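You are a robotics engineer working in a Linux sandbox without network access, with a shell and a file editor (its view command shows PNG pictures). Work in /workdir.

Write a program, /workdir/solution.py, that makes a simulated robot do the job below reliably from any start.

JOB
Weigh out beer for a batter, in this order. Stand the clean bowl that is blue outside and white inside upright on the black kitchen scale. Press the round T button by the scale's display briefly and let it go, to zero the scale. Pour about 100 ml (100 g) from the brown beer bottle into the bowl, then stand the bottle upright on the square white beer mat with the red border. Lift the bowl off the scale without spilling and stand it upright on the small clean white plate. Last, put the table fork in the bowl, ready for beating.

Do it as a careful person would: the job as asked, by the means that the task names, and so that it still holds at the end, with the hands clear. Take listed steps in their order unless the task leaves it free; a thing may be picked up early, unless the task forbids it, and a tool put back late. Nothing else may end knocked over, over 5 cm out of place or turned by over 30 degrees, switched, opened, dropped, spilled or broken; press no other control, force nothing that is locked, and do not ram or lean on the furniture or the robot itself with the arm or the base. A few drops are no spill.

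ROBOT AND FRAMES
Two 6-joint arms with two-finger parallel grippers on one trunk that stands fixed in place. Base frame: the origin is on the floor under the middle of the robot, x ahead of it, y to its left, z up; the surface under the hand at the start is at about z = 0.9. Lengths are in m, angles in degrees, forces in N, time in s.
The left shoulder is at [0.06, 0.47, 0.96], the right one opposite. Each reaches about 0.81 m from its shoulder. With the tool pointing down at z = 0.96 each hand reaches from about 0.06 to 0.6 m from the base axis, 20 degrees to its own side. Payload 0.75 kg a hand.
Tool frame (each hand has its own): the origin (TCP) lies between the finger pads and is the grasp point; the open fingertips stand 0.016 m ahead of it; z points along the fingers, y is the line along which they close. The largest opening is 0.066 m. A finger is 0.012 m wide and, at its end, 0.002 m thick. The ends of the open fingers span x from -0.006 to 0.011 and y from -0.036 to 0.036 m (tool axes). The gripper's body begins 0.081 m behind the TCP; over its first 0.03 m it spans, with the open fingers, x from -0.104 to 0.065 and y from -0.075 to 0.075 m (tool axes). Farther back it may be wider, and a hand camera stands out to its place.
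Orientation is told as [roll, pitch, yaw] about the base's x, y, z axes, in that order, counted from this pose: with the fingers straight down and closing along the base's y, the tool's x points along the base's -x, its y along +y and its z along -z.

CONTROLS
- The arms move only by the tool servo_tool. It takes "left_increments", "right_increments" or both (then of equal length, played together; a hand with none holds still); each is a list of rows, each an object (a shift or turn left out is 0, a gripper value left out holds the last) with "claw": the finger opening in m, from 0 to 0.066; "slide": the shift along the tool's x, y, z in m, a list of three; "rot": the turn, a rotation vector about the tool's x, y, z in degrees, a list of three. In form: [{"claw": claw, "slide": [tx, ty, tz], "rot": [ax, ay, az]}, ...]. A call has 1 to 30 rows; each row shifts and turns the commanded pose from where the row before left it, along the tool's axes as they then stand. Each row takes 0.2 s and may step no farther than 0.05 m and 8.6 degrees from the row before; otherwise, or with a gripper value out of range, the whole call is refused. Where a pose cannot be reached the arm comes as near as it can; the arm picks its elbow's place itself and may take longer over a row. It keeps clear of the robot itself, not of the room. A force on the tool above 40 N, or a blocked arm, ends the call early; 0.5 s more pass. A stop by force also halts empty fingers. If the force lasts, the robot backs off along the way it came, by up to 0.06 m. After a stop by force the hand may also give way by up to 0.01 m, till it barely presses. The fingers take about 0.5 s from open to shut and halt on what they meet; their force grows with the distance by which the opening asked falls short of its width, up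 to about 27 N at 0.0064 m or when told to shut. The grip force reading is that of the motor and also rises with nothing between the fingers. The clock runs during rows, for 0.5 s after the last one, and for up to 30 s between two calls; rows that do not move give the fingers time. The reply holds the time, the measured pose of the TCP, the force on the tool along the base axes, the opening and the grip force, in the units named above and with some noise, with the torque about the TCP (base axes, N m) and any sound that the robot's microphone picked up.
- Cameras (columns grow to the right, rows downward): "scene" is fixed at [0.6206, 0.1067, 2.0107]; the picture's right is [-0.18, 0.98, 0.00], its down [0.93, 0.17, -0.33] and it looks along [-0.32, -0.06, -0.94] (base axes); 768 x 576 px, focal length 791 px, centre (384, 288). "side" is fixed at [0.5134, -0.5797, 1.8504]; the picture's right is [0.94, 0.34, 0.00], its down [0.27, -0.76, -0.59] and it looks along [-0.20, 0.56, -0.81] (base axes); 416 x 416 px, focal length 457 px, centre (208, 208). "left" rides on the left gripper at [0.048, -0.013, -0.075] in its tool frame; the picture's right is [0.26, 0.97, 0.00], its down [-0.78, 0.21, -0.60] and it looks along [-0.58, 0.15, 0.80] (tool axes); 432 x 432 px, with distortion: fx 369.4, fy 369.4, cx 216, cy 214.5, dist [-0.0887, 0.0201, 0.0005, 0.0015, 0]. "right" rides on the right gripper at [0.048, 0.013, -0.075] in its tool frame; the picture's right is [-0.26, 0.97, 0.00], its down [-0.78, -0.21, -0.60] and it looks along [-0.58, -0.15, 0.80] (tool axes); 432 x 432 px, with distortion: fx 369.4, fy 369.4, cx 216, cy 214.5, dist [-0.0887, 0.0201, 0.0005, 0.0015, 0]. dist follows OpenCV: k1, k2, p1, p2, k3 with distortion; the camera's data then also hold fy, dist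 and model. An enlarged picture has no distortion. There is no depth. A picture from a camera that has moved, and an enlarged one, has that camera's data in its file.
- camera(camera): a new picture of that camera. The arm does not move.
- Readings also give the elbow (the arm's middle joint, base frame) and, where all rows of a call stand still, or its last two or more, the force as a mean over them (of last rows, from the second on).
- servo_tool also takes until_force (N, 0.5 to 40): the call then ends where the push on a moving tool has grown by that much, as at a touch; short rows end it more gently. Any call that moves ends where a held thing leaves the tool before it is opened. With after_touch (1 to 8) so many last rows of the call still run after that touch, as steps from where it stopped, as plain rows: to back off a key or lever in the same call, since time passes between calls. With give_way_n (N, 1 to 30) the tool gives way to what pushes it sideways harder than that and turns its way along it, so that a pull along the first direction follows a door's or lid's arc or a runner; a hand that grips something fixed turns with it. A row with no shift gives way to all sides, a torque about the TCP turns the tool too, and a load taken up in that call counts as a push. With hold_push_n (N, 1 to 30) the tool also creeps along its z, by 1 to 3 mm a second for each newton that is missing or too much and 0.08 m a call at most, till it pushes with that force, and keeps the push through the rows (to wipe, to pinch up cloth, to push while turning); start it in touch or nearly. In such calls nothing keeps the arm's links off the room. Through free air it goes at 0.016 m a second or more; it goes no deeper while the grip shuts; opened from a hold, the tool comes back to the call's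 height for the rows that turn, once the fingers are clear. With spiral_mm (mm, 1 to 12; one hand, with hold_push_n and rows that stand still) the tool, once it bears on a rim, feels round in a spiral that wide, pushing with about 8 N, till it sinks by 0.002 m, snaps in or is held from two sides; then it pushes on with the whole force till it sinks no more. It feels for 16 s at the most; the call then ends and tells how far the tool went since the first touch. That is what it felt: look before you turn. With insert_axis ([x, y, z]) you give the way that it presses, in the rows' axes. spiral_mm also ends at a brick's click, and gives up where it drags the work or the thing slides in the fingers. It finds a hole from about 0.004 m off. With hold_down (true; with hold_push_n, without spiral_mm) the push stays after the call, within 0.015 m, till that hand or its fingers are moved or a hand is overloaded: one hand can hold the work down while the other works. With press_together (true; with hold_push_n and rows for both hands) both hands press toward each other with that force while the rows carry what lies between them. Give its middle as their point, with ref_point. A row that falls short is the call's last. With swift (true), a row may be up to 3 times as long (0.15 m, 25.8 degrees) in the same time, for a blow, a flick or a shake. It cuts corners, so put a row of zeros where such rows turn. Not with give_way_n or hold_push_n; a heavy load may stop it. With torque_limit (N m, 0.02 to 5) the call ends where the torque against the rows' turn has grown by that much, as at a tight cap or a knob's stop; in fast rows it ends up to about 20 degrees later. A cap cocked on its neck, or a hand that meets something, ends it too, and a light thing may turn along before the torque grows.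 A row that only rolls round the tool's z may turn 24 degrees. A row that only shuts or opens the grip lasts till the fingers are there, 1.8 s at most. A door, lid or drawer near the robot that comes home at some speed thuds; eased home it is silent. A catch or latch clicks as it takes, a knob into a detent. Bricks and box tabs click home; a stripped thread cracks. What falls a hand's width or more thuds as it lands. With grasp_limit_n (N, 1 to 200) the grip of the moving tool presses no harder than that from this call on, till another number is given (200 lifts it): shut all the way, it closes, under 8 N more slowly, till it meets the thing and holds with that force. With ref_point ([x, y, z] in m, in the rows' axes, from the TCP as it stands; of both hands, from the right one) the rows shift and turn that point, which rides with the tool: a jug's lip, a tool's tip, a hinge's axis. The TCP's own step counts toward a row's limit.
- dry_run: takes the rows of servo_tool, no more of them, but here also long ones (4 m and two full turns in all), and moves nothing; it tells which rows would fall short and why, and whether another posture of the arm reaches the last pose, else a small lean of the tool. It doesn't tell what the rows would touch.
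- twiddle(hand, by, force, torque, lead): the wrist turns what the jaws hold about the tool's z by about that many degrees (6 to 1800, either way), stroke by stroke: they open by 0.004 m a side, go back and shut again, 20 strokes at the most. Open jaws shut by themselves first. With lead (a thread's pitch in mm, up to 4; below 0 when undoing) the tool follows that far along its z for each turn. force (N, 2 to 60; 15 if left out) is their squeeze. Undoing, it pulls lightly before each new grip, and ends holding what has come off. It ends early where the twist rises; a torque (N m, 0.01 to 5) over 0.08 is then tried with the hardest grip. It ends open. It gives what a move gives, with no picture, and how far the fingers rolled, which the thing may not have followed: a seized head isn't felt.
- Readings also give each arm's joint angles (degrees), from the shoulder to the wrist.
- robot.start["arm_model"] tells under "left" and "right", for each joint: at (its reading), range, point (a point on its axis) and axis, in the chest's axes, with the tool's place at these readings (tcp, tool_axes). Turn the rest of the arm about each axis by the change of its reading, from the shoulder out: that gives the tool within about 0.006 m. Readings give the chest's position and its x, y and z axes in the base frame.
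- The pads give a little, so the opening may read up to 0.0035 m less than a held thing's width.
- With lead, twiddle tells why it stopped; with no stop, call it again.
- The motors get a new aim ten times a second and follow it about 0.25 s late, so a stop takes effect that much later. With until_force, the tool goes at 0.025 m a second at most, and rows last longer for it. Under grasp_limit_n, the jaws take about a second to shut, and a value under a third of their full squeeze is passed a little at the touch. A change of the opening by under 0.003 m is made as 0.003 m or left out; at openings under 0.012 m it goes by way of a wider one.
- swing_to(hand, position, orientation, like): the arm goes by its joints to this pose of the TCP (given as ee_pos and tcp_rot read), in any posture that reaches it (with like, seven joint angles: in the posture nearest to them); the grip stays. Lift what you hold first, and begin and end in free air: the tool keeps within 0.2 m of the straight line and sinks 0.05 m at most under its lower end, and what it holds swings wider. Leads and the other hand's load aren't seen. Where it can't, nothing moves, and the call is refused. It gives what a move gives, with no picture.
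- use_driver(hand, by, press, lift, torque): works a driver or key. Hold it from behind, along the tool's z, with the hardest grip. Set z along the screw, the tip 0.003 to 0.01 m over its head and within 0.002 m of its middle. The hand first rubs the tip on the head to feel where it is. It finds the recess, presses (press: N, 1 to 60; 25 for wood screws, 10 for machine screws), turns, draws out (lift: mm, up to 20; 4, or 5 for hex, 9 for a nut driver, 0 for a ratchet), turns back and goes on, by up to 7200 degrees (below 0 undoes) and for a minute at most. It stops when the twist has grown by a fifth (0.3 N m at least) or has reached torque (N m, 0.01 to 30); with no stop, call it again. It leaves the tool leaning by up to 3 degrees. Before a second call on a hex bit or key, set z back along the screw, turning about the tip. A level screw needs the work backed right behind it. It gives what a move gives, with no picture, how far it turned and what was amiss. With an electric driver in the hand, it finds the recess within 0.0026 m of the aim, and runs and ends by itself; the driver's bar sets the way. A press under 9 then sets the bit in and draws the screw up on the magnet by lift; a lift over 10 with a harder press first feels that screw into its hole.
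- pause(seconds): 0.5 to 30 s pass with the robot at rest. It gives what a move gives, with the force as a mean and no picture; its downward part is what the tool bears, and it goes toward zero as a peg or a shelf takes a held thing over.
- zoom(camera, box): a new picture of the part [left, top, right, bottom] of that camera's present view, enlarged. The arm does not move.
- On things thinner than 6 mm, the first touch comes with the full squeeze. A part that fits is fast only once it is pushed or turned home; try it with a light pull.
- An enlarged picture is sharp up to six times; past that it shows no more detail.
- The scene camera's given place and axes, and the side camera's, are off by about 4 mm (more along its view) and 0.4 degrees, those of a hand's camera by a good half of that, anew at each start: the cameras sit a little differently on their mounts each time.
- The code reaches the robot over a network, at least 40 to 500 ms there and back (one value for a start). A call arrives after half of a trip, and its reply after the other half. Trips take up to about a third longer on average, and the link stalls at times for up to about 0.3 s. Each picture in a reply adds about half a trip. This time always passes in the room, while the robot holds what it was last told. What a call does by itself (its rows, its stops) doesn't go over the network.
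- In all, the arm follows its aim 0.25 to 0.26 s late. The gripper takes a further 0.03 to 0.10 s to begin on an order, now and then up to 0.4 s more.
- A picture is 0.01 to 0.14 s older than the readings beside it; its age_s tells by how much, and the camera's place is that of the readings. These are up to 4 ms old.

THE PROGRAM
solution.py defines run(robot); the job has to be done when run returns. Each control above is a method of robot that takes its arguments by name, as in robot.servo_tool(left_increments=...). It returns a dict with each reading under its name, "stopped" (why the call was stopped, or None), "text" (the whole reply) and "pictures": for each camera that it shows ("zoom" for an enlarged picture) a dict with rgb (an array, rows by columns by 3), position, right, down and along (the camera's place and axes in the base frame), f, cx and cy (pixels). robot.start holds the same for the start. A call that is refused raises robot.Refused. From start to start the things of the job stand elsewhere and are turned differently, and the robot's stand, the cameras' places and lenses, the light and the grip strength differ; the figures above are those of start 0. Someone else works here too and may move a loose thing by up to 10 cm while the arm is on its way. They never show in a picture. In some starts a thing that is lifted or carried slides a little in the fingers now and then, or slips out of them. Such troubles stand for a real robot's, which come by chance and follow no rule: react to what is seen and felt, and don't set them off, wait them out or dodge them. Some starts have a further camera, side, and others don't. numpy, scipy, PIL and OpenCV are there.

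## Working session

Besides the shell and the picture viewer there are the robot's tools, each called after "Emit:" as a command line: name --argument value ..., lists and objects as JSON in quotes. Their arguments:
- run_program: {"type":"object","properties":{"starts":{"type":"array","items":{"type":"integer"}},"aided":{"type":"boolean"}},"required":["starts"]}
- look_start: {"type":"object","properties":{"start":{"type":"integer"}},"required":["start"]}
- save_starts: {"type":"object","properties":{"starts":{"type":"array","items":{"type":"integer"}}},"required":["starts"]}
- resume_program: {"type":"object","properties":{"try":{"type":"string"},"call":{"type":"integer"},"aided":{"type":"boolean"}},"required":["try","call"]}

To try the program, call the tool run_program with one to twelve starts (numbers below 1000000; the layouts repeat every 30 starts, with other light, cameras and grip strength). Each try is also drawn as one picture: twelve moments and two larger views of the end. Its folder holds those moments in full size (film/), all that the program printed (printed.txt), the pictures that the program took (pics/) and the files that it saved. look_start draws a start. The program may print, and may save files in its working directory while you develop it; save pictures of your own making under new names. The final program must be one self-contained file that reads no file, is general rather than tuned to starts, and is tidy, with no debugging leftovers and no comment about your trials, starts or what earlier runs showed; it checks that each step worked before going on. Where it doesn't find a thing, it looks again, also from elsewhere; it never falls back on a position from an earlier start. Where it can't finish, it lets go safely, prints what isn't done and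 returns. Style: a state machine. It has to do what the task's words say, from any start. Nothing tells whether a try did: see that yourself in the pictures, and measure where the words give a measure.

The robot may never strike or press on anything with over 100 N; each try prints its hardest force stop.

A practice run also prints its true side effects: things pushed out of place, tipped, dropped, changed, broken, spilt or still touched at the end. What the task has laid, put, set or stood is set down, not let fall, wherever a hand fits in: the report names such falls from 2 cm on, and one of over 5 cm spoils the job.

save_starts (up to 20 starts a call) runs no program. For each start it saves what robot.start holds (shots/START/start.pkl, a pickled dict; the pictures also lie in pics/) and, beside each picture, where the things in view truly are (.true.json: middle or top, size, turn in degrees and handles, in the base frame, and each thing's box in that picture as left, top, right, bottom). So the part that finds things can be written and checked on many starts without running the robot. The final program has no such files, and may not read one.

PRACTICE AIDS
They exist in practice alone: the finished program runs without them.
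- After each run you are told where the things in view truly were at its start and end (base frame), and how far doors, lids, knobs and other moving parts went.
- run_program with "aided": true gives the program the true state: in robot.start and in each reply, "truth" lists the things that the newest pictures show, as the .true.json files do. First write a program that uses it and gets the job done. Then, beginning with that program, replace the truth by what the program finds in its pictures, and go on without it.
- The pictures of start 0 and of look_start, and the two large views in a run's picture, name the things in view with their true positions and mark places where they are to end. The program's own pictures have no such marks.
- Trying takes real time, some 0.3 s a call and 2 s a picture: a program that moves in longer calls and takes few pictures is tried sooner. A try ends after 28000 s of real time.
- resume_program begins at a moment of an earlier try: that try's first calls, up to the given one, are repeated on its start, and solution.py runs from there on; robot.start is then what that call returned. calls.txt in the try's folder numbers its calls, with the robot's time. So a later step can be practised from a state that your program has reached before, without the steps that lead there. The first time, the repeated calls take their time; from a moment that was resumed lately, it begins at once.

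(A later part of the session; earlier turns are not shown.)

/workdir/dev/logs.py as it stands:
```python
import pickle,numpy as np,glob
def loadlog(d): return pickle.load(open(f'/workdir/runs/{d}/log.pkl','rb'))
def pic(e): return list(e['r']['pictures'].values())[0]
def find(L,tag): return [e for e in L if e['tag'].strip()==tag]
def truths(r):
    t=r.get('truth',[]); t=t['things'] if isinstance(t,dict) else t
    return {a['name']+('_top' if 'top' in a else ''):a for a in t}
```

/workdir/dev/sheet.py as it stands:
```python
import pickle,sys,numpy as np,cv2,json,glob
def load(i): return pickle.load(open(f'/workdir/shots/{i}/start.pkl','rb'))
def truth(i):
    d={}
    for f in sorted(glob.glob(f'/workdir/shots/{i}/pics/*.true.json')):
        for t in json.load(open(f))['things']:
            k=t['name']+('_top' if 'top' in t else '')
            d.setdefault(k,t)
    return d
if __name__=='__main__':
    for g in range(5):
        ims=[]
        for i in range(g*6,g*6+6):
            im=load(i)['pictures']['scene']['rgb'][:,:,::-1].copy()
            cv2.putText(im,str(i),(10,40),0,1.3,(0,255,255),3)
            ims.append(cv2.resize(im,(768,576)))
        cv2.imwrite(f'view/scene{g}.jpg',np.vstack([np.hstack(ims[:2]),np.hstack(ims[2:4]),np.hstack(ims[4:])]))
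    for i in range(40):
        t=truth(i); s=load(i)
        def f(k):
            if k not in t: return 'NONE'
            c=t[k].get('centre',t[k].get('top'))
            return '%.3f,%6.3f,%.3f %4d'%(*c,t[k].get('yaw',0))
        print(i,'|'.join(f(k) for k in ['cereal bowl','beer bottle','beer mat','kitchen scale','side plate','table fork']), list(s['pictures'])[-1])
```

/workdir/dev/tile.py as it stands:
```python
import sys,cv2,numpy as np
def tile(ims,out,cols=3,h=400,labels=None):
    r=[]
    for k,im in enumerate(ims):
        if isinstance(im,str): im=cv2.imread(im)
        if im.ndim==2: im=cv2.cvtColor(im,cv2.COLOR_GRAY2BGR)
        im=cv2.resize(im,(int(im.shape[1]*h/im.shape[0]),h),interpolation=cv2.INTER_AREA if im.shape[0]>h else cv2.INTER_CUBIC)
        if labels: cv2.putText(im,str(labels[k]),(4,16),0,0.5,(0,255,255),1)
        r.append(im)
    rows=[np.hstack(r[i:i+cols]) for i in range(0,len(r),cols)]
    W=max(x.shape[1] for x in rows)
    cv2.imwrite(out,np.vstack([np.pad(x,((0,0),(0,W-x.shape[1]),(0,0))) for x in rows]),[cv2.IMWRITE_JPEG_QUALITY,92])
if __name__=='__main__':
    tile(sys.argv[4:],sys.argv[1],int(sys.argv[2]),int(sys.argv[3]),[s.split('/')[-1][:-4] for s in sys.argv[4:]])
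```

Emit:
run_program --starts '[600,1201,1802,2403,3004,3605,4206,4807,5408,6010,6611,7214]'

```text
start 600: the program ran to its end; ended at 381 s after 258 calls; force stops 0; side effects: none; picture: runs/017_start600/film.png
truly, at the start (base frame, m): cereal bowl middle [0.336, 0.206, 0.934], turned -51.0 degrees; kitchen scale pan top [0.428, -0.04, 0.918], turned -90.0 degrees; kitchen scale tare button middle [0.324, -0.095, 0.919], slid to -0.0 (shut 0.0, open 0.002); beer bottle middle [0.522, 0.165, 1.004], turned -103.0 degrees; beer mat middle [0.339, 0.39, 0.901], turned 51.0 degrees; side plate top [0.42, -0.24, 0.906], turned -90.0 degrees; table fork middle [0.261, -0.242, 0.907], turned -93.0 degrees; dish brush middle [0.371, -0.705, 0.916], turned 0.0 degrees; kitchen scale middle [0.41, -0.04, 0.909], turned -90.0 degrees; side plate middle [0.42, -0.24, 0.91], turned -90.0 degrees; relief valve middle [0.628, -0.513, 0.96], slid to -0.0 (shut 0.0, open 0.008); sprayer plunger middle [0.615, -0.529, 0.928], slid to 0.0 (shut 0.0, open 0.085); sprayer pump head middle [0.639, -0.422, 0.945], turned -5.0 degrees; funnel middle [0.605, -0.665, 0.962], turned -90.0 degrees; patterned tumbler middle [0.652, 0.109, 0.946], turned -78.0 degrees; thumb lever middle [0.661, -0.53, 0.912], turned to -0.0 degrees (shut 0.0, open 14.0)
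truly, at the end (base frame, m): cereal bowl middle [0.425, -0.244, 0.94], turned -90.0 degrees; kitchen scale pan top [0.428, -0.04, 0.918], turned -90.0 degrees; kitchen scale tare button middle [0.324, -0.095, 0.919], slid to -0.0 (shut 0.0, open 0.002); beer bottle middle [0.335, 0.384, 1.005], turned -72.0 degrees; beer mat middle [0.339, 0.39, 0.901], turned 51.0 degrees; side plate top [0.42, -0.24, 0.906], turned -90.0 degrees; table fork middle [0.443, -0.196, 0.964], turned -107.0 degrees; dish brush middle [0.371, -0.705, 0.916], turned 0.0 degrees
truly, parts that move: kitchen scale tare button slides from 0 (shut) to 2 (open) mm: -0 at the start, -0 to -0 on the way, -0 at the end; relief valve slides from 0 (shut) to 8 (open) mm: -0 at the start, -0 to -0 on the way, -0 at the end; sprayer plunger slides from 0 (shut) to 85 (open) mm: 0 at the start, 0 to 0 on the way, 0 at the end; thumb lever turns from 0 (shut) to 14 (open) degrees: -0 at the start, -0 to -0 on the way, -0 at the end; dishwasher start button slides from 0 (shut) to 2 (open) mm: -0 at the start, -0 to -0 on the way, -0 at the end
   0.0 s  survey
   5.0 s  calibrate
  58.3 s  bowl to scale
 110.2 s  zero scale
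 138.4 s  pour
 217.3 s  bottle to mat
 248.3 s  bowl to plate
 303.0 s  fork to bowl
 324.8 s  trouble: the fork is not where it was
 340.1 s  fork to bowl
 378.4 s  inspect
Done. The scale showed 103 g of beer.

start 1201: the program ran to its end; ended at 396 s after 228 calls; force stops 0; side effects: none; picture: runs/017_start1201/film.png
truly, at the start (base frame, m): cereal bowl middle [0.313, 0.196, 0.934], turned 83.0 degrees; kitchen scale pan top [0.428, -0.04, 0.918], turned -90.0 degrees; kitchen scale tare button middle [0.324, -0.095, 0.919], slid to -0.0 (shut 0.0, open 0.002); beer bottle middle [0.546, 0.179, 1.004], turned 143.0 degrees; beer mat middle [0.315, 0.352, 0.901], turned 53.0 degrees; side plate top [0.42, -0.24, 0.906], turned -90.0 degrees; table fork middle [0.257, -0.233, 0.907], turned -97.0 degrees; kitchen scale middle [0.41, -0.04, 0.909], turned -90.0 degrees; dish brush middle [0.371, -0.705, 0.916], turned 0.0 degrees; side plate middle [0.42, -0.24, 0.91], turned -90.0 degrees; relief valve middle [0.628, -0.513, 0.96], slid to -0.0 (shut 0.0, open 0.008); sprayer plunger middle [0.615, -0.529, 0.928], slid to 0.0 (shut 0.0, open 0.085); sprayer pump head middle [0.639, -0.422, 0.945], turned -5.0 degrees; funnel middle [0.605, -0.665, 0.962], turned -90.0 degrees; thumb lever middle [0.661, -0.53, 0.912], turned to -0.0 degrees (shut 0.0, open 14.0)
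truly, at the end (base frame, m): cereal bowl middle [0.424, -0.24, 0.94], turned 36.0 degrees; kitchen scale pan top [0.428, -0.04, 0.918], turned -90.0 degrees; kitchen scale tare button middle [0.324, -0.095, 0.919], slid to -0.0 (shut 0.0, open 0.002); beer bottle middle [0.306, 0.344, 1.005], turned 162.0 degrees; beer mat middle [0.315, 0.352, 0.901], turned 53.0 degrees; side plate top [0.42, -0.24, 0.906], turned -90.0 degrees; table fork middle [0.458, -0.201, 0.964], turned -132.0 degrees; dish brush middle [0.371, -0.705, 0.916], turned 0.0 degrees
truly, parts that move: kitchen scale tare button slides from 0 (shut) to 2 (open) mm: -0 at the start, -0 to -0 on the way, -0 at the end; relief valve slides from 0 (shut) to 8 (open) mm: -0 at the start, -0 to -0 on the way, -0 at the end; sprayer plunger slides from 0 (shut) to 85 (open) mm: 0 at the start, 0 to 0 on the way, 0 at the end; thumb lever turns from 0 (shut) to 14 (open) degrees: -0 at the start, -0 to -0 on the way, -0 at the end; dishwasher start button slides from 0 (shut) to 2 (open) mm: -0 at the start, -0 to -0 on the way, -0 at the end; dishwasher door turns from 0 (shut) to 88 (open) degrees: -0 at the start, -0 to -0 on the way, -0 at the end
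   0.0 s  survey
   5.5 s  calibrate
  64.5 s  bowl to scale
 120.5 s  zero scale
 149.3 s  pour
 246.5 s  bottle to mat
 278.8 s  bowl to plate
 336.1 s  fork to bowl
 391.3 s  inspect
Done. The scale showed 100 g of beer.

start 1802: the program ran to its end; ended at 393 s after 226 calls; force stops 0; side effects: none; picture: runs/017_start1802/film.png
truly, at the start (base frame, m): cereal bowl middle [0.322, 0.146, 0.934], turned 9.0 degrees; kitchen scale pan top [0.428, -0.09, 0.918], turned -90.0 degrees; kitchen scale tare button middle [0.324, -0.145, 0.919], slid to -0.0 (shut 0.0, open 0.002); beer bottle middle [0.529, 0.074, 1.004], turned -172.0 degrees; beer mat middle [0.315, 0.349, 0.901], turned -128.0 degrees; side plate top [0.42, -0.29, 0.906], turned -90.0 degrees; table fork middle [0.28, -0.269, 0.907], turned -90.0 degrees; kitchen scale middle [0.41, -0.09, 0.909], turned -90.0 degrees; side plate middle [0.42, -0.29, 0.91], turned -90.0 degrees
truly, at the end (base frame, m): cereal bowl middle [0.421, -0.288, 0.94], turned -46.0 degrees; kitchen scale pan top [0.428, -0.09, 0.918], turned -90.0 degrees; kitchen scale tare button middle [0.324, -0.145, 0.919], slid to -0.0 (shut 0.0, open 0.002); beer bottle middle [0.312, 0.344, 1.005], turned -131.0 degrees; beer mat middle [0.315, 0.349, 0.901], turned -128.0 degrees; side plate top [0.42, -0.29, 0.906], turned -90.0 degrees; table fork middle [0.447, -0.246, 0.964], turned -121.0 degrees; sink plug middle [0.365, 0.63, 0.913], turned -90.0 degrees; dish brush middle [0.371, -0.755, 0.916], turned 0.0 degrees
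truly, parts that move: kitchen scale tare button slides from 0 (shut) to 2 (open) mm: -0 at the start, -0 to -0 on the way, -0 at the end; dishwasher power button slides from 0 (shut) to 2 (open) mm: -0 at the start, -0 to -0 on the way, -0 at the end; dishwasher program dial turns from 0 (shut) to 240 (open) degrees: 0 at the start, 0 to 0 on the way, 0 at the end; soap pump slides from 0 (shut) to 11 (open) mm: -0 at the start, -0 to -0 on the way, -0 at the end; dishwasher start button slides from 0 (shut) to 2 (open) mm: -0 at the start, -0 to -0 on the way, -0 at the end; sprayer plunger slides from 0 (shut) to 85 (open) mm: 0 at the start, 0 to 0 on the way, 0 at the end; dishwasher door turns from 0 (shut) to 88 (open) degrees: -0 at the start, -0 to -0 on the way, -0 at the end
   0.0 s  survey
   6.6 s  calibrate
  60.5 s  bowl to scale
 127.7 s  zero scale
 166.2 s  pour
 257.4 s  bottle to mat
 289.8 s  bowl to plate
 338.7 s  fork to bowl
 389.7 s  inspect
Done. The scale showed 101 g of beer.

start 2403: the program ran to its end; ended at 362 s after 248 calls; force stops 0; side effects: none; picture: runs/017_start2403/film.png
truly, at the start (base frame, m): cereal bowl middle [0.389, 0.132, 0.934], turned 57.0 degrees; kitchen scale pan top [0.478, -0.09, 0.918], turned -90.0 degrees; kitchen scale tare button middle [0.374, -0.145, 0.919], slid to -0.0 (shut 0.0, open 0.002); beer bottle middle [0.553, 0.131, 1.004], turned 19.0 degrees; beer mat middle [0.345, 0.339, 0.901], turned -66.0 degrees; side plate top [0.47, -0.29, 0.906], turned -90.0 degrees; table fork middle [0.302, -0.34, 0.907], turned -93.0 degrees; side plate middle [0.47, -0.29, 0.91], turned -90.0 degrees; kitchen scale middle [0.46, -0.09, 0.909], turned -90.0 degrees; dish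 brush middle [0.421, -0.755, 0.916], turned 0.0 degrees; relief valve middle [0.678, -0.563, 0.96], slid to -0.0 (shut 0.0, open 0.008); sprayer plunger middle [0.665, -0.579, 0.928], slid to 0.0 (shut 0.0, open 0.085)
truly, at the end (base frame, m): cereal bowl middle [0.47, -0.292, 0.94], turned 2.0 degrees; kitchen scale pan top [0.478, -0.09, 0.918], turned -90.0 degrees; kitchen scale tare button middle [0.374, -0.145, 0.919], slid to -0.0 (shut 0.0, open 0.002); beer bottle middle [0.347, 0.339, 1.005], turned 36.0 degrees; beer mat middle [0.345, 0.339, 0.901], turned -65.0 degrees; side plate top [0.47, -0.29, 0.906], turned -90.0 degrees; table fork middle [0.499, -0.245, 0.963], turned -120.0 degrees; sink plug middle [0.415, 0.63, 0.913], turned -90.0 degrees; spoon middle [0.425, 0.8, 0.909], turned -78.0 degrees; dish brush middle [0.421, -0.755, 0.916], turned 0.0 degrees
truly, parts that move: kitchen scale tare button slides from 0 (shut) to 2 (open) mm: -0 at the start, -0 to -0 on the way, -0 at the end; relief valve slides from 0 (shut) to 8 (open) mm: -0 at the start, -0 to -0 on the way, -0 at the end; sprayer plunger slides from 0 (shut) to 85 (open) mm: 0 at the start, 0 to 0 on the way, 0 at the end; dishwasher power button slides from 0 (shut) to 2 (open) mm: -0 at the start, -0 to -0 on the way, -0 at the end; dishwasher program dial turns from 0 (shut) to 240 (open) degrees: 0 at the start, 0 to 0 on the way, 0 at the end; soap pump slides from 0 (shut) to 11 (open) mm: -0 at the start, -0 to -0 on the way, -0 at the end; dishwasher start button slides from 0 (shut) to 2 (open) mm: -0 at the start, -0 to -0 on the way, -0 at the end; thumb lever turns from 0 (shut) to 14 (open) degrees: -0 at the start, -0 to -0 on the way, -0 at the end
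   0.0 s  survey
   5.3 s  calibrate
  54.7 s  bowl to scale
 117.5 s  zero scale
 156.2 s  pour
 233.0 s  bottle to mat
 263.0 s  bowl to plate
 313.6 s  fork to bowl
 359.8 s  inspect
Done. The scale showed 101 g of beer.

start 3004: the program ran to its end; ended at 353 s after 236 calls; force stops 0; side effects: none; picture: runs/017_start3004/film.png
truly, at the start (base frame, m): cereal bowl middle [0.368, 0.071, 0.934], turned 81.0 degrees; kitchen scale pan top [0.428, -0.14, 0.918], turned -90.0 degrees; kitchen scale tare button middle [0.324, -0.195, 0.919], slid to -0.0 (shut 0.0, open 0.002); beer bottle middle [0.548, 0.025, 1.004], turned -102.0 degrees; beer mat middle [0.284, 0.337, 0.901], turned -12.0 degrees; side plate top [0.42, -0.34, 0.906], turned -90.0 degrees; table fork middle [0.266, -0.303, 0.907], turned -91.0 degrees; kitchen scale middle [0.41, -0.14, 0.909], turned -90.0 degrees; side plate middle [0.42, -0.34, 0.91], turned -90.0 degrees
truly, at the end (base frame, m): cereal bowl middle [0.42, -0.338, 0.94], turned 19.0 degrees; kitchen scale pan top [0.428, -0.14, 0.918], turned -90.0 degrees; kitchen scale tare button middle [0.324, -0.195, 0.919], slid to -0.0 (shut 0.0, open 0.002); beer bottle middle [0.285, 0.335, 1.005], turned -57.0 degrees; beer mat middle [0.284, 0.337, 0.901], turned -12.0 degrees; side plate top [0.42, -0.34, 0.906], turned -90.0 degrees; table fork middle [0.452, -0.293, 0.964], turned -127.0 degrees; spoon middle [0.375, 0.75, 0.909], turned -78.0 degrees; sink plug middle [0.365, 0.58, 0.913], turned -90.0 degrees; dish brush middle [0.371, -0.805, 0.916], turned 0.0 degrees
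truly, parts that move: kitchen scale tare button slides from 0 (shut) to 2 (open) mm: -0 at the start, -0 to -0 on the way, -0 at the end; dishwasher power button slides from 0 (shut) to 2 (open) mm: -0 at the start, -0 to -0 on the way, -0 at the end; dishwasher program dial turns from 0 (shut) to 240 (open) degrees: 0 at the start, 0 to 0 on the way, 0 at the end; soap pump slides from 0 (shut) to 11 (open) mm: -0 at the start, -0 to -0 on the way, -0 at the end; dishwasher start button slides from 0 (shut) to 2 (open) mm: -0 at the start, -0 to -0 on the way, -0 at the end; mixer tap spout turns from 0 (shut) to 60 (open) degrees: 24 at the start, 24 to 24 on the way, 24 at the end
   0.0 s  survey
   6.3 s  calibrate
  55.8 s  bowl to scale
 114.3 s  zero scale
 148.0 s  pour
 228.6 s  bottle to mat
 258.2 s  bowl to plate
 299.0 s  fork to bowl
 350.1 s  inspect
Done. The scale showed 99 g of beer.

start 3605: the program ran to its end; ended at 410 s after 250 calls; force stops 0; side effects: none; picture: runs/017_start3605/film.png
truly, at the start (base frame, m): cereal bowl middle [0.392, 0.164, 0.934], turned 178.0 degrees; kitchen scale pan top [0.428, -0.04, 0.918], turned -90.0 degrees; kitchen scale tare button middle [0.324, -0.095, 0.919], slid to -0.0 (shut 0.0, open 0.002); beer bottle middle [0.528, 0.179, 1.004], turned 21.0 degrees; beer mat middle [0.282, 0.311, 0.901], turned 126.0 degrees; side plate top [0.42, -0.24, 0.906], turned -90.0 degrees; table fork middle [0.246, -0.233, 0.907], turned -91.0 degrees; dish brush middle [0.371, -0.705, 0.916], turned 0.0 degrees; kitchen scale middle [0.41, -0.04, 0.909], turned -90.0 degrees; side plate middle [0.42, -0.24, 0.91], turned -90.0 degrees; relief valve middle [0.628, -0.513, 0.96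], slid to -0.0 (shut 0.0, open 0.008); sprayer plunger middle [0.615, -0.529, 0.928], slid to 0.0 (shut 0.0, open 0.085); sprayer pump head middle [0.639, -0.422, 0.945], turned -5.0 degrees; funnel middle [0.605, -0.665, 0.962], turned -90.0 degrees; thumb lever middle [0.661, -0.53, 0.912], turned to -0.0 degrees (shut 0.0, open 14.0)
truly, at the end (base frame, m): cereal bowl middle [0.42, -0.237, 0.94], turned 124.0 degrees; kitchen scale pan top [0.428, -0.04, 0.918], turned -90.0 degrees; kitchen scale tare button middle [0.324, -0.095, 0.919], slid to -0.0 (shut 0.0, open 0.002); beer bottle middle [0.284, 0.311, 1.005], turned 31.0 degrees; beer mat middle [0.282, 0.311, 0.901], turned 126.0 degrees; side plate top [0.42, -0.24, 0.906], turned -90.0 degrees; table fork middle [0.437, -0.185, 0.963], turned -107.0 degrees; sink plug middle [0.365, 0.68, 0.913], turned -90.0 degrees; dish brush middle [0.371, -0.705, 0.916], turned 0.0 degrees
truly, parts that move: kitchen scale tare button slides from 0 (shut) to 2 (open) mm: -0 at the start, -0 to -0 on the way, -0 at the end; relief valve slides from 0 (shut) to 8 (open) mm: -0 at the start, -0 to -0 on the way, -0 at the end; sprayer plunger slides from 0 (shut) to 85 (open) mm: 0 at the start, 0 to 0 on the way, 0 at the end; thumb lever turns from 0 (shut) to 14 (open) degrees: -0 at the start, -0 to -0 on the way, -0 at the end; soap pump slides from 0 (shut) to 11 (open) mm: -0 at the start, -0 to -0 on the way, -0 at the end; dishwasher start button slides from 0 (shut) to 2 (open) mm: -0 at the start, -0 to -0 on the way, -0 at the end
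   0.0 s  survey
   5.5 s  calibrate
  58.1 s  bowl to scale
 112.1 s  zero scale
 140.6 s  pour
 235.1 s  bottle to mat
 267.1 s  bowl to plate
 317.1 s  fork to bowl
 347.4 s  trouble: the fingers missed the fork
 364.3 s  fork to bowl
 405.8 s  inspect
Done. The scale showed 99 g of beer.

start 4206: the program ran to its end; ended at 338 s after 237 calls; force stops 0; side effects: none; picture: runs/017_start4206/film.png
truly, at the start (base frame, m): cereal bowl middle [0.42, 0.124, 0.934], turned 35.0 degrees; kitchen scale pan top [0.528, -0.14, 0.918], turned -90.0 degrees; kitchen scale tare button middle [0.424, -0.195, 0.919], slid to -0.0 (shut 0.0, open 0.002); beer bottle middle [0.611, 0.083, 1.004], turned 29.0 degrees; beer mat middle [0.4, 0.323, 0.901], turned 16.0 degrees; side plate top [0.52, -0.34, 0.906], turned -90.0 degrees; table fork middle [0.38, -0.319, 0.907], turned -90.0 degrees; kitchen scale middle [0.51, -0.14, 0.909], turned -90.0 degrees; side plate middle [0.52, -0.34, 0.91], turned -90.0 degrees; dishwasher program dial middle [0.348, -0.308, 0.777], turned to 0.0 degrees (shut 0.0, open 240.0)
truly, at the end (base frame, m): cereal bowl middle [0.52, -0.339, 0.94], turned -34.0 degrees; kitchen scale pan top [0.528, -0.14, 0.918], turned -90.0 degrees; kitchen scale tare button middle [0.424, -0.195, 0.919], slid to -0.0 (shut 0.0, open 0.002); beer bottle middle [0.397, 0.32, 1.005], turned 75.0 degrees; beer mat middle [0.4, 0.323, 0.901], turned 16.0 degrees; side plate top [0.52, -0.34, 0.906], turned -90.0 degrees; table fork middle [0.545, -0.294, 0.964], turned -119.0 degrees; sink plug middle [0.465, 0.58, 0.913], turned -90.0 degrees; dish brush middle [0.471, -0.805, 0.916], turned 0.0 degrees
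truly, parts that move: kitchen scale tare button slides from 0 (shut) to 2 (open) mm: -0 at the start, -0 to -0 on the way, -0 at the end; dishwasher program dial turns from 0 (shut) to 240 (open) degrees: 0 at the start, 0 to 0 on the way, 0 at the end; dishwasher power button slides from 0 (shut) to 2 (open) mm: -0 at the start, -0 to -0 on the way, -0 at the end; soap pump slides from 0 (shut) to 11 (open) mm: -0 at the start, -0 to -0 on the way, -0 at the end; dishwasher start button slides from 0 (shut) to 2 (open) mm: -0 at the start, -0 to -0 on the way, -0 at the end
   0.0 s  survey
   6.1 s  calibrate
  54.0 s  bowl to scale
 110.1 s  zero scale
 145.2 s  pour
 218.2 s  bottle to mat
 245.4 s  bowl to plate
 289.4 s  fork to bowl
 335.8 s  inspect
Done. The scale showed 102 g of beer.

start 4807: the program ran to its end; ended at 350 s after 249 calls; force stops 0; side effects: none; picture: runs/017_start4807/film.png
truly, at the start (base frame, m): cereal bowl middle [0.412, 0.204, 0.934], turned -168.0 degrees; kitchen scale pan top [0.478, 0.01, 0.918], turned -90.0 degrees; kitchen scale tare button middle [0.374, -0.045, 0.919], slid to -0.0 (shut 0.0, open 0.002); beer bottle middle [0.564, 0.201, 1.004], turned -51.0 degrees; beer mat middle [0.346, 0.431, 0.901], turned 133.0 degrees; side plate top [0.47, -0.19, 0.906], turned -90.0 degrees; table fork middle [0.336, -0.203, 0.907], turned -90.0 degrees; dish brush middle [0.421, -0.655, 0.916], turned 0.0 degrees; kitchen scale middle [0.46, 0.01, 0.909], turned -90.0 degrees; side plate middle [0.47, -0.19, 0.91], turned -90.0 degrees; relief valve middle [0.678, -0.463, 0.96], slid to -0.0 (shut 0.0, open 0.008); sprayer plunger middle [0.665, -0.479, 0.928], slid to 0.0 (shut 0.0, open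 0.085); funnel middle [0.655, -0.615, 0.962], turned -90.0 degrees
truly, at the end (base frame, m): cereal bowl middle [0.469, -0.189, 0.94], turned 162.0 degrees; kitchen scale pan top [0.478, 0.01, 0.918], turned -90.0 degrees; kitchen scale tare button middle [0.374, -0.045, 0.919], slid to -0.0 (shut 0.0, open 0.002); beer bottle middle [0.347, 0.427, 1.005], turned -7.0 degrees; beer mat middle [0.346, 0.431, 0.901], turned 133.0 degrees; side plate top [0.47, -0.19, 0.906], turned -90.0 degrees; table fork middle [0.488, -0.141, 0.964], turned -110.0 degrees; sink plug middle [0.415, 0.73, 0.913], turned -90.0 degrees; spoon middle [0.425, 0.9, 0.909], turned -78.0 degrees; dish brush middle [0.421, -0.655, 0.916], turned 0.0 degrees
truly, parts that move: kitchen scale tare button slides from 0 (shut) to 2 (open) mm: -0 at the start, -0 to -0 on the way, -0 at the end; relief valve slides from 0 (shut) to 8 (open) mm: -0 at the start, -0 to -0 on the way, -0 at the end; sprayer plunger slides from 0 (shut) to 85 (open) mm: 0 at the start, 0 to 0 on the way, 0 at the end; thumb lever turns from 0 (shut) to 14 (open) degrees: -0 at the start, -0 to -0 on the way, -0 at the end; dishwasher start button slides from 0 (shut) to 2 (open) mm: -0 at the start, -0 to -0 on the way, -0 at the end
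   0.0 s  survey
   5.0 s  calibrate
  54.4 s  bowl to scale
 106.5 s  zero scale
 132.6 s  pour
 216.8 s  bottle to mat
 245.7 s  bowl to plate
 299.7 s  fork to bowl
 347.8 s  inspect
Done. The scale showed 100 g of beer.

start 5408: the program ran to its end; ended at 725 s after 416 calls; force stops 0; side effects: none; picture: runs/017_start5408/film.png
truly, at the start (base frame, m): cereal bowl middle [0.348, 0.13, 0.934], turned -20.0 degrees; kitchen scale pan top [0.428, -0.09, 0.918], turned -90.0 degrees; kitchen scale tare button middle [0.324, -0.145, 0.919], slid to -0.0 (shut 0.0, open 0.002); beer bottle middle [0.548, 0.127, 1.004], turned -51.0 degrees; beer mat middle [0.376, 0.291, 0.902], turned -4.0 degrees; side plate top [0.42, -0.29, 0.906], turned -90.0 degrees; table fork middle [0.266, -0.295, 0.907], turned -84.0 degrees; kitchen scale middle [0.41, -0.09, 0.909], turned -90.0 degrees; side plate middle [0.42, -0.29, 0.91], turned -90.0 degrees; patterned tumbler middle [0.652, 0.059, 0.946], turned -78.0 degrees
truly, at the end (base frame, m): cereal bowl middle [0.421, -0.29, 0.94], turned -78.0 degrees; kitchen scale pan top [0.428, -0.09, 0.918], turned -90.0 degrees; kitchen scale tare button middle [0.324, -0.145, 0.919], slid to -0.0 (shut 0.0, open 0.002); beer bottle middle [0.378, 0.28, 1.006], turned -37.0 degrees; beer mat middle [0.388, 0.287, 0.902], turned -7.0 degrees; side plate top [0.42, -0.29, 0.906], turned -90.0 degrees; table fork middle [0.447, -0.246, 0.964], turned -120.0 degrees; sink plug middle [0.365, 0.63, 0.913], turned -90.0 degrees; dish brush middle [0.371, -0.755, 0.916], turned 0.0 degrees
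truly, parts that move: kitchen scale tare button slides from 0 (shut) to 2 (open) mm: -0 at the start, -0 to -0 on the way, -0 at the end; sprayer plunger slides from 0 (shut) to 85 (open) mm: 0 at the start, 0 to 0 on the way, 0 at the end; dishwasher power button slides from 0 (shut) to 2 (open) mm: -0 at the start, -0 to -0 on the way, -0 at the end; dishwasher program dial turns from 0 (shut) to 240 (open) degrees: 0 at the start, 0 to 0 on the way, 0 at the end; dishwasher start button slides from 0 (shut) to 2 (open) mm: -0 at the start, -0 to -0 on the way, -0 at the end; dishwasher door turns from 0 (shut) to 88 (open) degrees: -0 at the start, -0 to -0 on the way, -0 at the end
   0.0 s  survey
   6.6 s  calibrate
  61.6 s  bowl to scale
 129.6 s  zero scale
 168.0 s  pour
 254.7 s  bottle to mat
 284.6 s  bottle to mat
 351.1 s  bottle to mat
 416.3 s  bottle to mat
 481.9 s  bottle to mat
 546.7 s  bottle to mat
 614.9 s  bowl to plate
 667.4 s  fork to bowl
 721.2 s  inspect
Done. The scale showed 101 g of beer.

start 6010: the program ran to its end; ended at 313 s after 239 calls; force stops 0; side effects: none; picture: runs/017_start6010/film.png
truly, at the start (base frame, m): cereal bowl middle [0.337, 0.165, 0.934], turned -102.0 degrees; kitchen scale pan top [0.428, -0.04, 0.918], turned -90.0 degrees; kitchen scale tare button middle [0.324, -0.095, 0.919], slid to -0.0 (shut 0.0, open 0.002); beer bottle middle [0.548, 0.138, 1.004], turned -29.0 degrees; beer mat middle [0.267, 0.392, 0.901], turned -175.0 degrees; side plate top [0.42, -0.24, 0.906], turned -90.0 degrees; table fork middle [0.28, -0.219, 0.907], turned -90.0 degrees; dish brush middle [0.371, -0.705, 0.916], turned 0.0 degrees; side plate middle [0.42, -0.24, 0.91], turned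 -90.0 degrees; kitchen scale middle [0.41, -0.04, 0.909], turned -90.0 degrees; relief valve middle [0.628, -0.513, 0.96], slid to -0.0 (shut 0.0, open 0.008); sprayer plunger middle [0.615, -0.529, 0.928], slid to 0.0 (shut 0.0, open 0.085); sprayer pump head middle [0.639, -0.422, 0.945], turned -5.0 degrees; funnel middle [0.605, -0.665, 0.962], turned -90.0 degrees; patterned tumbler middle [0.652, 0.109, 0.946], turned -78.0 degrees; thumb lever middle [0.661, -0.53, 0.912], turned to -0.0 degrees (shut 0.0, open 14.0)
truly, at the end (base frame, m): cereal bowl middle [0.423, -0.24, 0.94], turned -147.0 degrees; kitchen scale pan top [0.428, -0.04, 0.918], turned -90.0 degrees; kitchen scale tare button middle [0.324, -0.095, 0.919], slid to -0.0 (shut 0.0, open 0.002); beer bottle middle [0.267, 0.389, 1.005], turned 14.0 degrees; beer mat middle [0.267, 0.392, 0.901], turned -175.0 degrees; side plate top [0.42, -0.24, 0.906], turned -90.0 degrees; table fork middle [0.439, -0.192, 0.964], turned -111.0 degrees; sink plug middle [0.365, 0.68, 0.913], turned -90.0 degrees; dish brush middle [0.371, -0.705, 0.916], turned 0.0 degrees
truly, parts that move: kitchen scale tare button slides from 0 (shut) to 2 (open) mm: -0 at the start, -0 to -0 on the way, -0 at the end; relief valve slides from 0 (shut) to 8 (open) mm: -0 at the start, -0 to -0 on the way, -0 at the end; sprayer plunger slides from 0 (shut) to 85 (open) mm: 0 at the start, 0 to 0 on the way, 0 at the end; thumb lever turns from 0 (shut) to 14 (open) degrees: -0 at the start, -0 to -0 on the way, -0 at the end; soap pump slides from 0 (shut) to 11 (open) mm: -0 at the start, -0 to -0 on the way, -0 at the end; dishwasher start button slides from 0 (shut) to 2 (open) mm: -0 at the start, -0 to -0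 on the way, -0 at the end; dishwasher door turns from 0 (shut) to 88 (open) degrees: -0 at the start, -0 to -0 on the way, -0 at the end
   0.0 s  survey
   4.9 s  calibrate
  54.1 s  bowl to scale
  98.7 s  zero scale
 124.7 s  pour
 195.2 s  bottle to mat
 221.4 s  bowl to plate
 264.4 s  fork to bowl
 311.3 s  inspect
Done. The scale showed 98 g of beer.

start 6611: the program ran to its end; ended at 380 s after 228 calls; force stops 0; side effects: none; picture: runs/017_start6611/film.png
truly, at the start (base frame, m): cereal bowl middle [0.324, 0.161, 0.934], turned 91.0 degrees; kitchen scale pan top [0.428, -0.04, 0.918], turned -90.0 degrees; kitchen scale tare button middle [0.324, -0.095, 0.919], slid to -0.0 (shut 0.0, open 0.002); beer bottle middle [0.455, 0.165, 1.004], turned 160.0 degrees; beer mat middle [0.29, 0.372, 0.901], turned 164.0 degrees; side plate top [0.42, -0.24, 0.906], turned -90.0 degrees; table fork middle [0.28, -0.219, 0.907], turned -90.0 degrees; kitchen scale middle [0.41, -0.04, 0.909], turned -90.0 degrees; side plate middle [0.42, -0.24, 0.91], turned -90.0 degrees; patterned tumbler middle [0.652, 0.109, 0.946], turned -78.0 degrees
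truly, at the end (base frame, m): cereal bowl middle [0.419, -0.238, 0.94], turned 45.0 degrees; kitchen scale pan top [0.428, -0.04, 0.918], turned -90.0 degrees; kitchen scale tare button middle [0.324, -0.095, 0.919], slid to -0.0 (shut 0.0, open 0.002); beer bottle middle [0.282, 0.365, 1.005], turned -174.0 degrees; beer mat middle [0.29, 0.372, 0.901], turned 164.0 degrees; side plate top [0.42, -0.24, 0.906], turned -90.0 degrees; table fork middle [0.443, -0.194, 0.964], turned -118.0 degrees; sink plug middle [0.365, 0.68, 0.913], turned -90.0 degrees; dish brush middle [0.371, -0.705, 0.916], turned 0.0 degrees
truly, parts that move: kitchen scale tare button slides from 0 (shut) to 2 (open) mm: -0 at the start, -0 to -0 on the way, -0 at the end; sprayer plunger slides from 0 (shut) to 85 (open) mm: 0 at the start, 0 to 0 on the way, 0 at the end; soap pump slides from 0 (shut) to 11 (open) mm: -0 at the start, -0 to -0 on the way, -0 at the end; dishwasher start button slides from 0 (shut) to 2 (open) mm: -0 at the start, -0 to -0 on the way, -0 at the end
   0.0 s  survey
   6.5 s  calibrate
  60.0 s  bowl to scale
 115.3 s  zero scale
 146.0 s  pour
 241.3 s  bottle to mat
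 273.6 s  bowl to plate
 319.9 s  fork to bowl
 376.1 s  inspect
Done. The scale showed 101 g of beer.

start 7214: the program ran to its end; ended at 356 s after 248 calls; force stops 0; side effects: none; picture: runs/017_start7214/film.png
truly, at the start (base frame, m): cereal bowl middle [0.335, 0.077, 0.934], turned -13.0 degrees; kitchen scale pan top [0.428, -0.14, 0.918], turned -90.0 degrees; kitchen scale tare button middle [0.324, -0.195, 0.919], slid to -0.0 (shut 0.0, open 0.002); beer bottle middle [0.546, 0.011, 1.004], turned 101.0 degrees; beer mat middle [0.289, 0.311, 0.901], turned 85.0 degrees; side plate top [0.411, -0.383, 0.906], turned -92.0 degrees; table fork middle [0.254, -0.394, 0.907], turned -87.0 degrees; sink plug middle [0.365, 0.58, 0.913], turned -90.0 degrees; kitchen scale middle [0.41, -0.14, 0.909], turned -90.0 degrees; side plate middle [0.411, -0.383, 0.91], turned -92.0 degrees; spoon middle [0.375, 0.75, 0.909], turned -78.0 degrees
truly, at the end (base frame, m): cereal bowl middle [0.409, -0.381, 0.94], turned -96.0 degrees; kitchen scale pan top [0.428, -0.14, 0.918], turned -90.0 degrees; kitchen scale tare button middle [0.324, -0.195, 0.919], slid to -0.0 (shut 0.0, open 0.002); beer bottle middle [0.295, 0.31, 1.005], turned 144.0 degrees; beer mat middle [0.289, 0.311, 0.901], turned 85.0 degrees; side plate top [0.411, -0.383, 0.906], turned -92.0 degrees; table fork middle [0.436, -0.337, 0.964], turned -121.0 degrees; dish brush middle [0.371, -0.805, 0.916], turned 0.0 degrees
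truly, parts that move: kitchen scale tare button slides from 0 (shut) to 2 (open) mm: -0 at the start, -0 to -0 on the way, -0 at the end; dishwasher power button slides from 0 (shut) to 2 (open) mm: -0 at the start, -0 to -0 on the way, -0 at the end; dishwasher program dial turns from 0 (shut) to 240 (open) degrees: 0 at the start, 0 to 0 on the way, 0 at the end; dishwasher start button slides from 0 (shut) to 2 (open) mm: -0 at the start, -0 to -0 on the way, -0 at the end; soap pump slides from 0 (shut) to 11 (open) mm: -0 at the start, -0 to -0 on the way, -0 at the end; sprayer plunger slides from 0 (shut) to 85 (open) mm: 0 at the start, 0 to 0 on the way, 0 at the end; relief valve slides from 0 (shut) to 8 (open) mm: -0 at the start, -0 to -0 on the way, -0 at the end
   0.0 s  survey
   5.0 s  calibrate
  53.6 s  bowl to scale
 115.8 s  zero scale
 153.0 s  pour
 232.2 s  bottle to mat
 261.3 s  bowl to plate
 305.5 s  fork to bowl
 353.6 s  inspect
Done. The scale showed 99 g of beer.
```

View /workdir/runs/017_start5408/film.png

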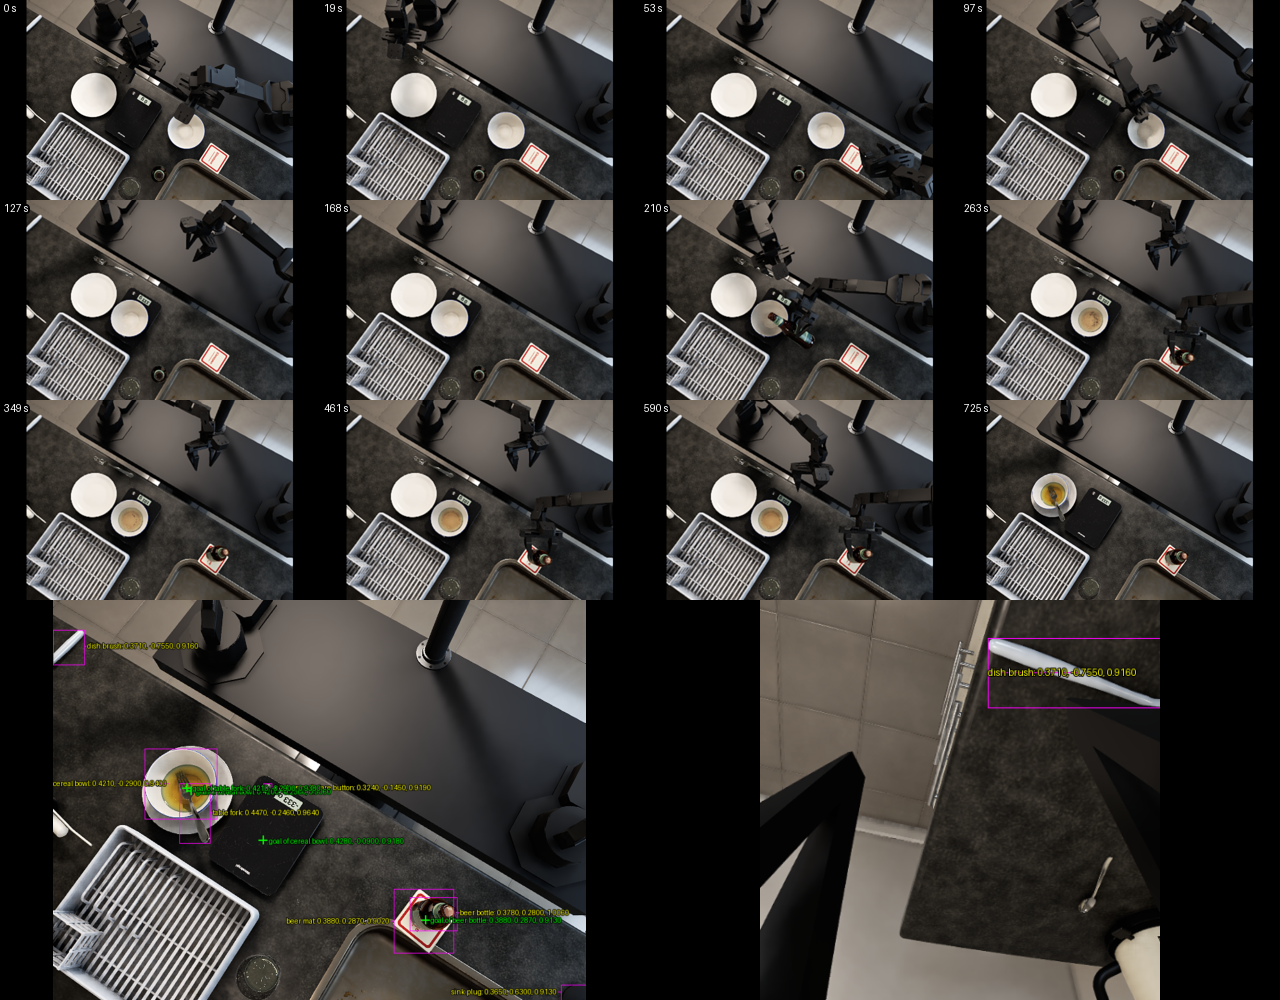

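```bash
cd /workdir/runs/017_start5408; ls; ls pics | wc -l; ls pics | sed -n '95,175p' | grep png | paste -sd' '; sed -n '150,215p' calls.txt | cut -c1-140
```

```text
calls.txt
film
film.png
pics
printed.txt
solution.py
370
125_zoom.png 127_zoom.png 129_zoom.png 131_zoom.png 133_zoom.png 135_zoom.png 136_zoom.png 138_zoom.png 140_zoom.png 142_zoom.png 145_zoom.png 146_zoom.png 148_zoom.png 150_zoom.png 152_zoom.png 154_zoom.png 155_zoom.png 157_zoom.png 159_zoom.png 161_zoom.png 164_zoom.png 166_zoom.png 168_zoom.png 170_zoom.png 172_zoom.png 174_zoom.png 176_zoom.png 178_zoom.png 182_zoom.png 184_zoom.png 186_zoom.png 187_left.png 190_right.png 191_zoom.png 192_left.png 199_left.png 203_zoom.png 204_zoom.png 205_zoom.png 211_left.png
150 243.5 s zoom
151 244.6 s servo_tool
152 244.8 s zoom
153 246.4 s servo_tool
154 248.6 s pause
155 248.9 s zoom
156 254.7 s servo_tool
157 255.0 s zoom
158 258.6 s servo_tool
159 258.9 s zoom
160 259.3 s camera
161 263.4 s servo_tool
162 263.7 s camera
163 264.2 s zoom
164 264.6 s camera
165 266.4 s servo_tool
166 267.6 s servo_tool
167 270.1 s servo_tool
168 271.3 s servo_tool
169 272.7 s servo_tool
170 274.4 s servo_tool
171 274.7 s camera
172 282.0 s servo_tool
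173 284.6 s servo_tool
174 284.9 s zoom
175 285.5 s zoom
176 286.1 s zoom
177 293.5 s servo_tool
178 296.3 s servo_tool
179 303.4 s servo_tool
180 305.8 s servo_tool
181 306.0 s camera
182 307.8 s servo_tool
183 308.1 s camera
184 309.4 s servo_tool
185 309.7 s camera
186 311.1 s servo_tool
187 312.6 s servo_tool
188 313.8 s servo_tool
189 315.5 s servo_tool
190 317.5 s servo_tool
191 317.7 s zoom
192 318.2 s camera
193 318.7 s zoom
194 326.1 s servo_tool
195 328.9 s servo_tool
196 329.1 s zoom
197 329.6 s camera
198 331.4 s servo_tool
199 331.7 s camera
200 332.3 s zoom
201 332.8 s camera
202 334.4 s servo_tool
203 336.9 s servo_tool
204 338.1 s servo_tool
205 339.3 s servo_tool
206 341.3 s servo_tool
207 341.5 s camera
208 348.9 s servo_tool
209 351.1 s servo_tool
210 351.4 s zoom
211 352.0 s zoom
212 352.5 s zoom
213 360.0 s servo_tool
214 362.7 s servo_tool
215 369.9 s servo_tool
```

```bash
cd /workdir/dev; export OMP_NUM_THREADS=1 OPENBLAS_NUM_THREADS=1; grep -n "" ../runs/015_start45/out.txt | head -14; python3 - <<'EOF'
from lib import *
for i in range(30):
    t=truth(i).get('beer mat'); print(i,np.round(t['centre'],4),t['tilt'],t['yaw'],t.get('foot_top_z'),end=' | ' if i%2==0 else '\n')
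EOF
```

```text
1:   0.0 s  survey
2:   6.2 s  calibrate
3:  57.2 s  bowl to scale
4: 104.4 s  zero scale
5: 128.6 s  pour
6: 200.5 s  bottle to mat
7: 227.1 s  bottle to mat
8: 284.8 s  bowl to plate
9: 319.0 s  trouble: the bowl has slid in the fingers
10: 341.6 s  bowl to plate
11: 390.8 s  fork to bowl
12: 418.7 s  trouble: the fork is no longer in the hand
13: 431.0 s  fork to bowl
14: 460.9 s  trouble: the right arm stopped: stopped in row 1 (right hand): the force on the tool passed its limit at 40 N (the readings are from after the stop); the commanded pose is now the measured one
0 [0.339 0.39  0.901] 0 51.0 [0.9, 0.902] | 1 [0.315 0.352 0.901] 0 53.0 [0.9, 0.902]
2 [0.315 0.349 0.901] 0 -128.0 [0.9, 0.902] | 3 [0.345 0.339 0.901] 0 -66.0 [0.9, 0.902]
4 [0.284 0.337 0.901] 0 -12.0 [0.9, 0.902] | 5 [0.282 0.311 0.901] 0 126.0 [0.9, 0.902]
6 [0.4   0.323 0.901] 0 16.0 [0.9, 0.902] | 7 [0.346 0.431 0.901] 0 133.0 [0.9, 0.902]
8 [0.376 0.291 0.902] 1 -4.0 [0.9, 0.904] | 9 [0.372 0.38  0.902] 1 159.0 [0.9, 0.904]
10 [0.267 0.392 0.901] 0 -175.0 [0.9, 0.902] | 11 [0.29  0.372 0.901] 0 164.0 [0.9, 0.902]
12 [0.314 0.204 0.901] 0 -4.0 [0.9, 0.902] | 13 [0.298 0.368 0.901] 0 7.0 [0.9, 0.902]
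14 [0.289 0.311 0.901] 0 85.0 [0.9, 0.902] | 15 [0.364 0.324 0.902] 1 -110.0 [0.9, 0.904]
16 [0.353 0.409 0.901] 0 115.0 [0.9, 0.902] | 17 [0.43  0.276 0.901] 0 -96.0 [0.9, 0.902]
18 [0.33  0.288 0.901] 0 -154.0 [0.9, 0.902] | 19 [0.372 0.328 0.902] 1 144.0 [0.9, 0.904]
20 [0.334 0.398 0.901] 0 -25.0 [0.9, 0.902] | 21 [0.343 0.337 0.901] 0 4.0 [0.9, 0.902]
22 [0.312 0.404 0.901] 0 -157.0 [0.9, 0.902] | 23 [0.357 0.334 0.901] 0 -22.0 [0.9, 0.902]
24 [0.345 0.442 0.901] 0 138.0 [0.9, 0.902] | 25 [0.308 0.36  0.901] 0 137.0 [0.9, 0.902]
26 [0.313 0.279 0.901] 0 4.0 [0.9, 0.902] | 27 [0.345 0.428 0.901] 0 28.0 [0.9, 0.902]
28 [0.319 0.424 0.901] 0 -178.0 [0.9, 0.902] | 29 [0.272 0.308 0.901] 0 171.0 [0.9, 0.902]
```

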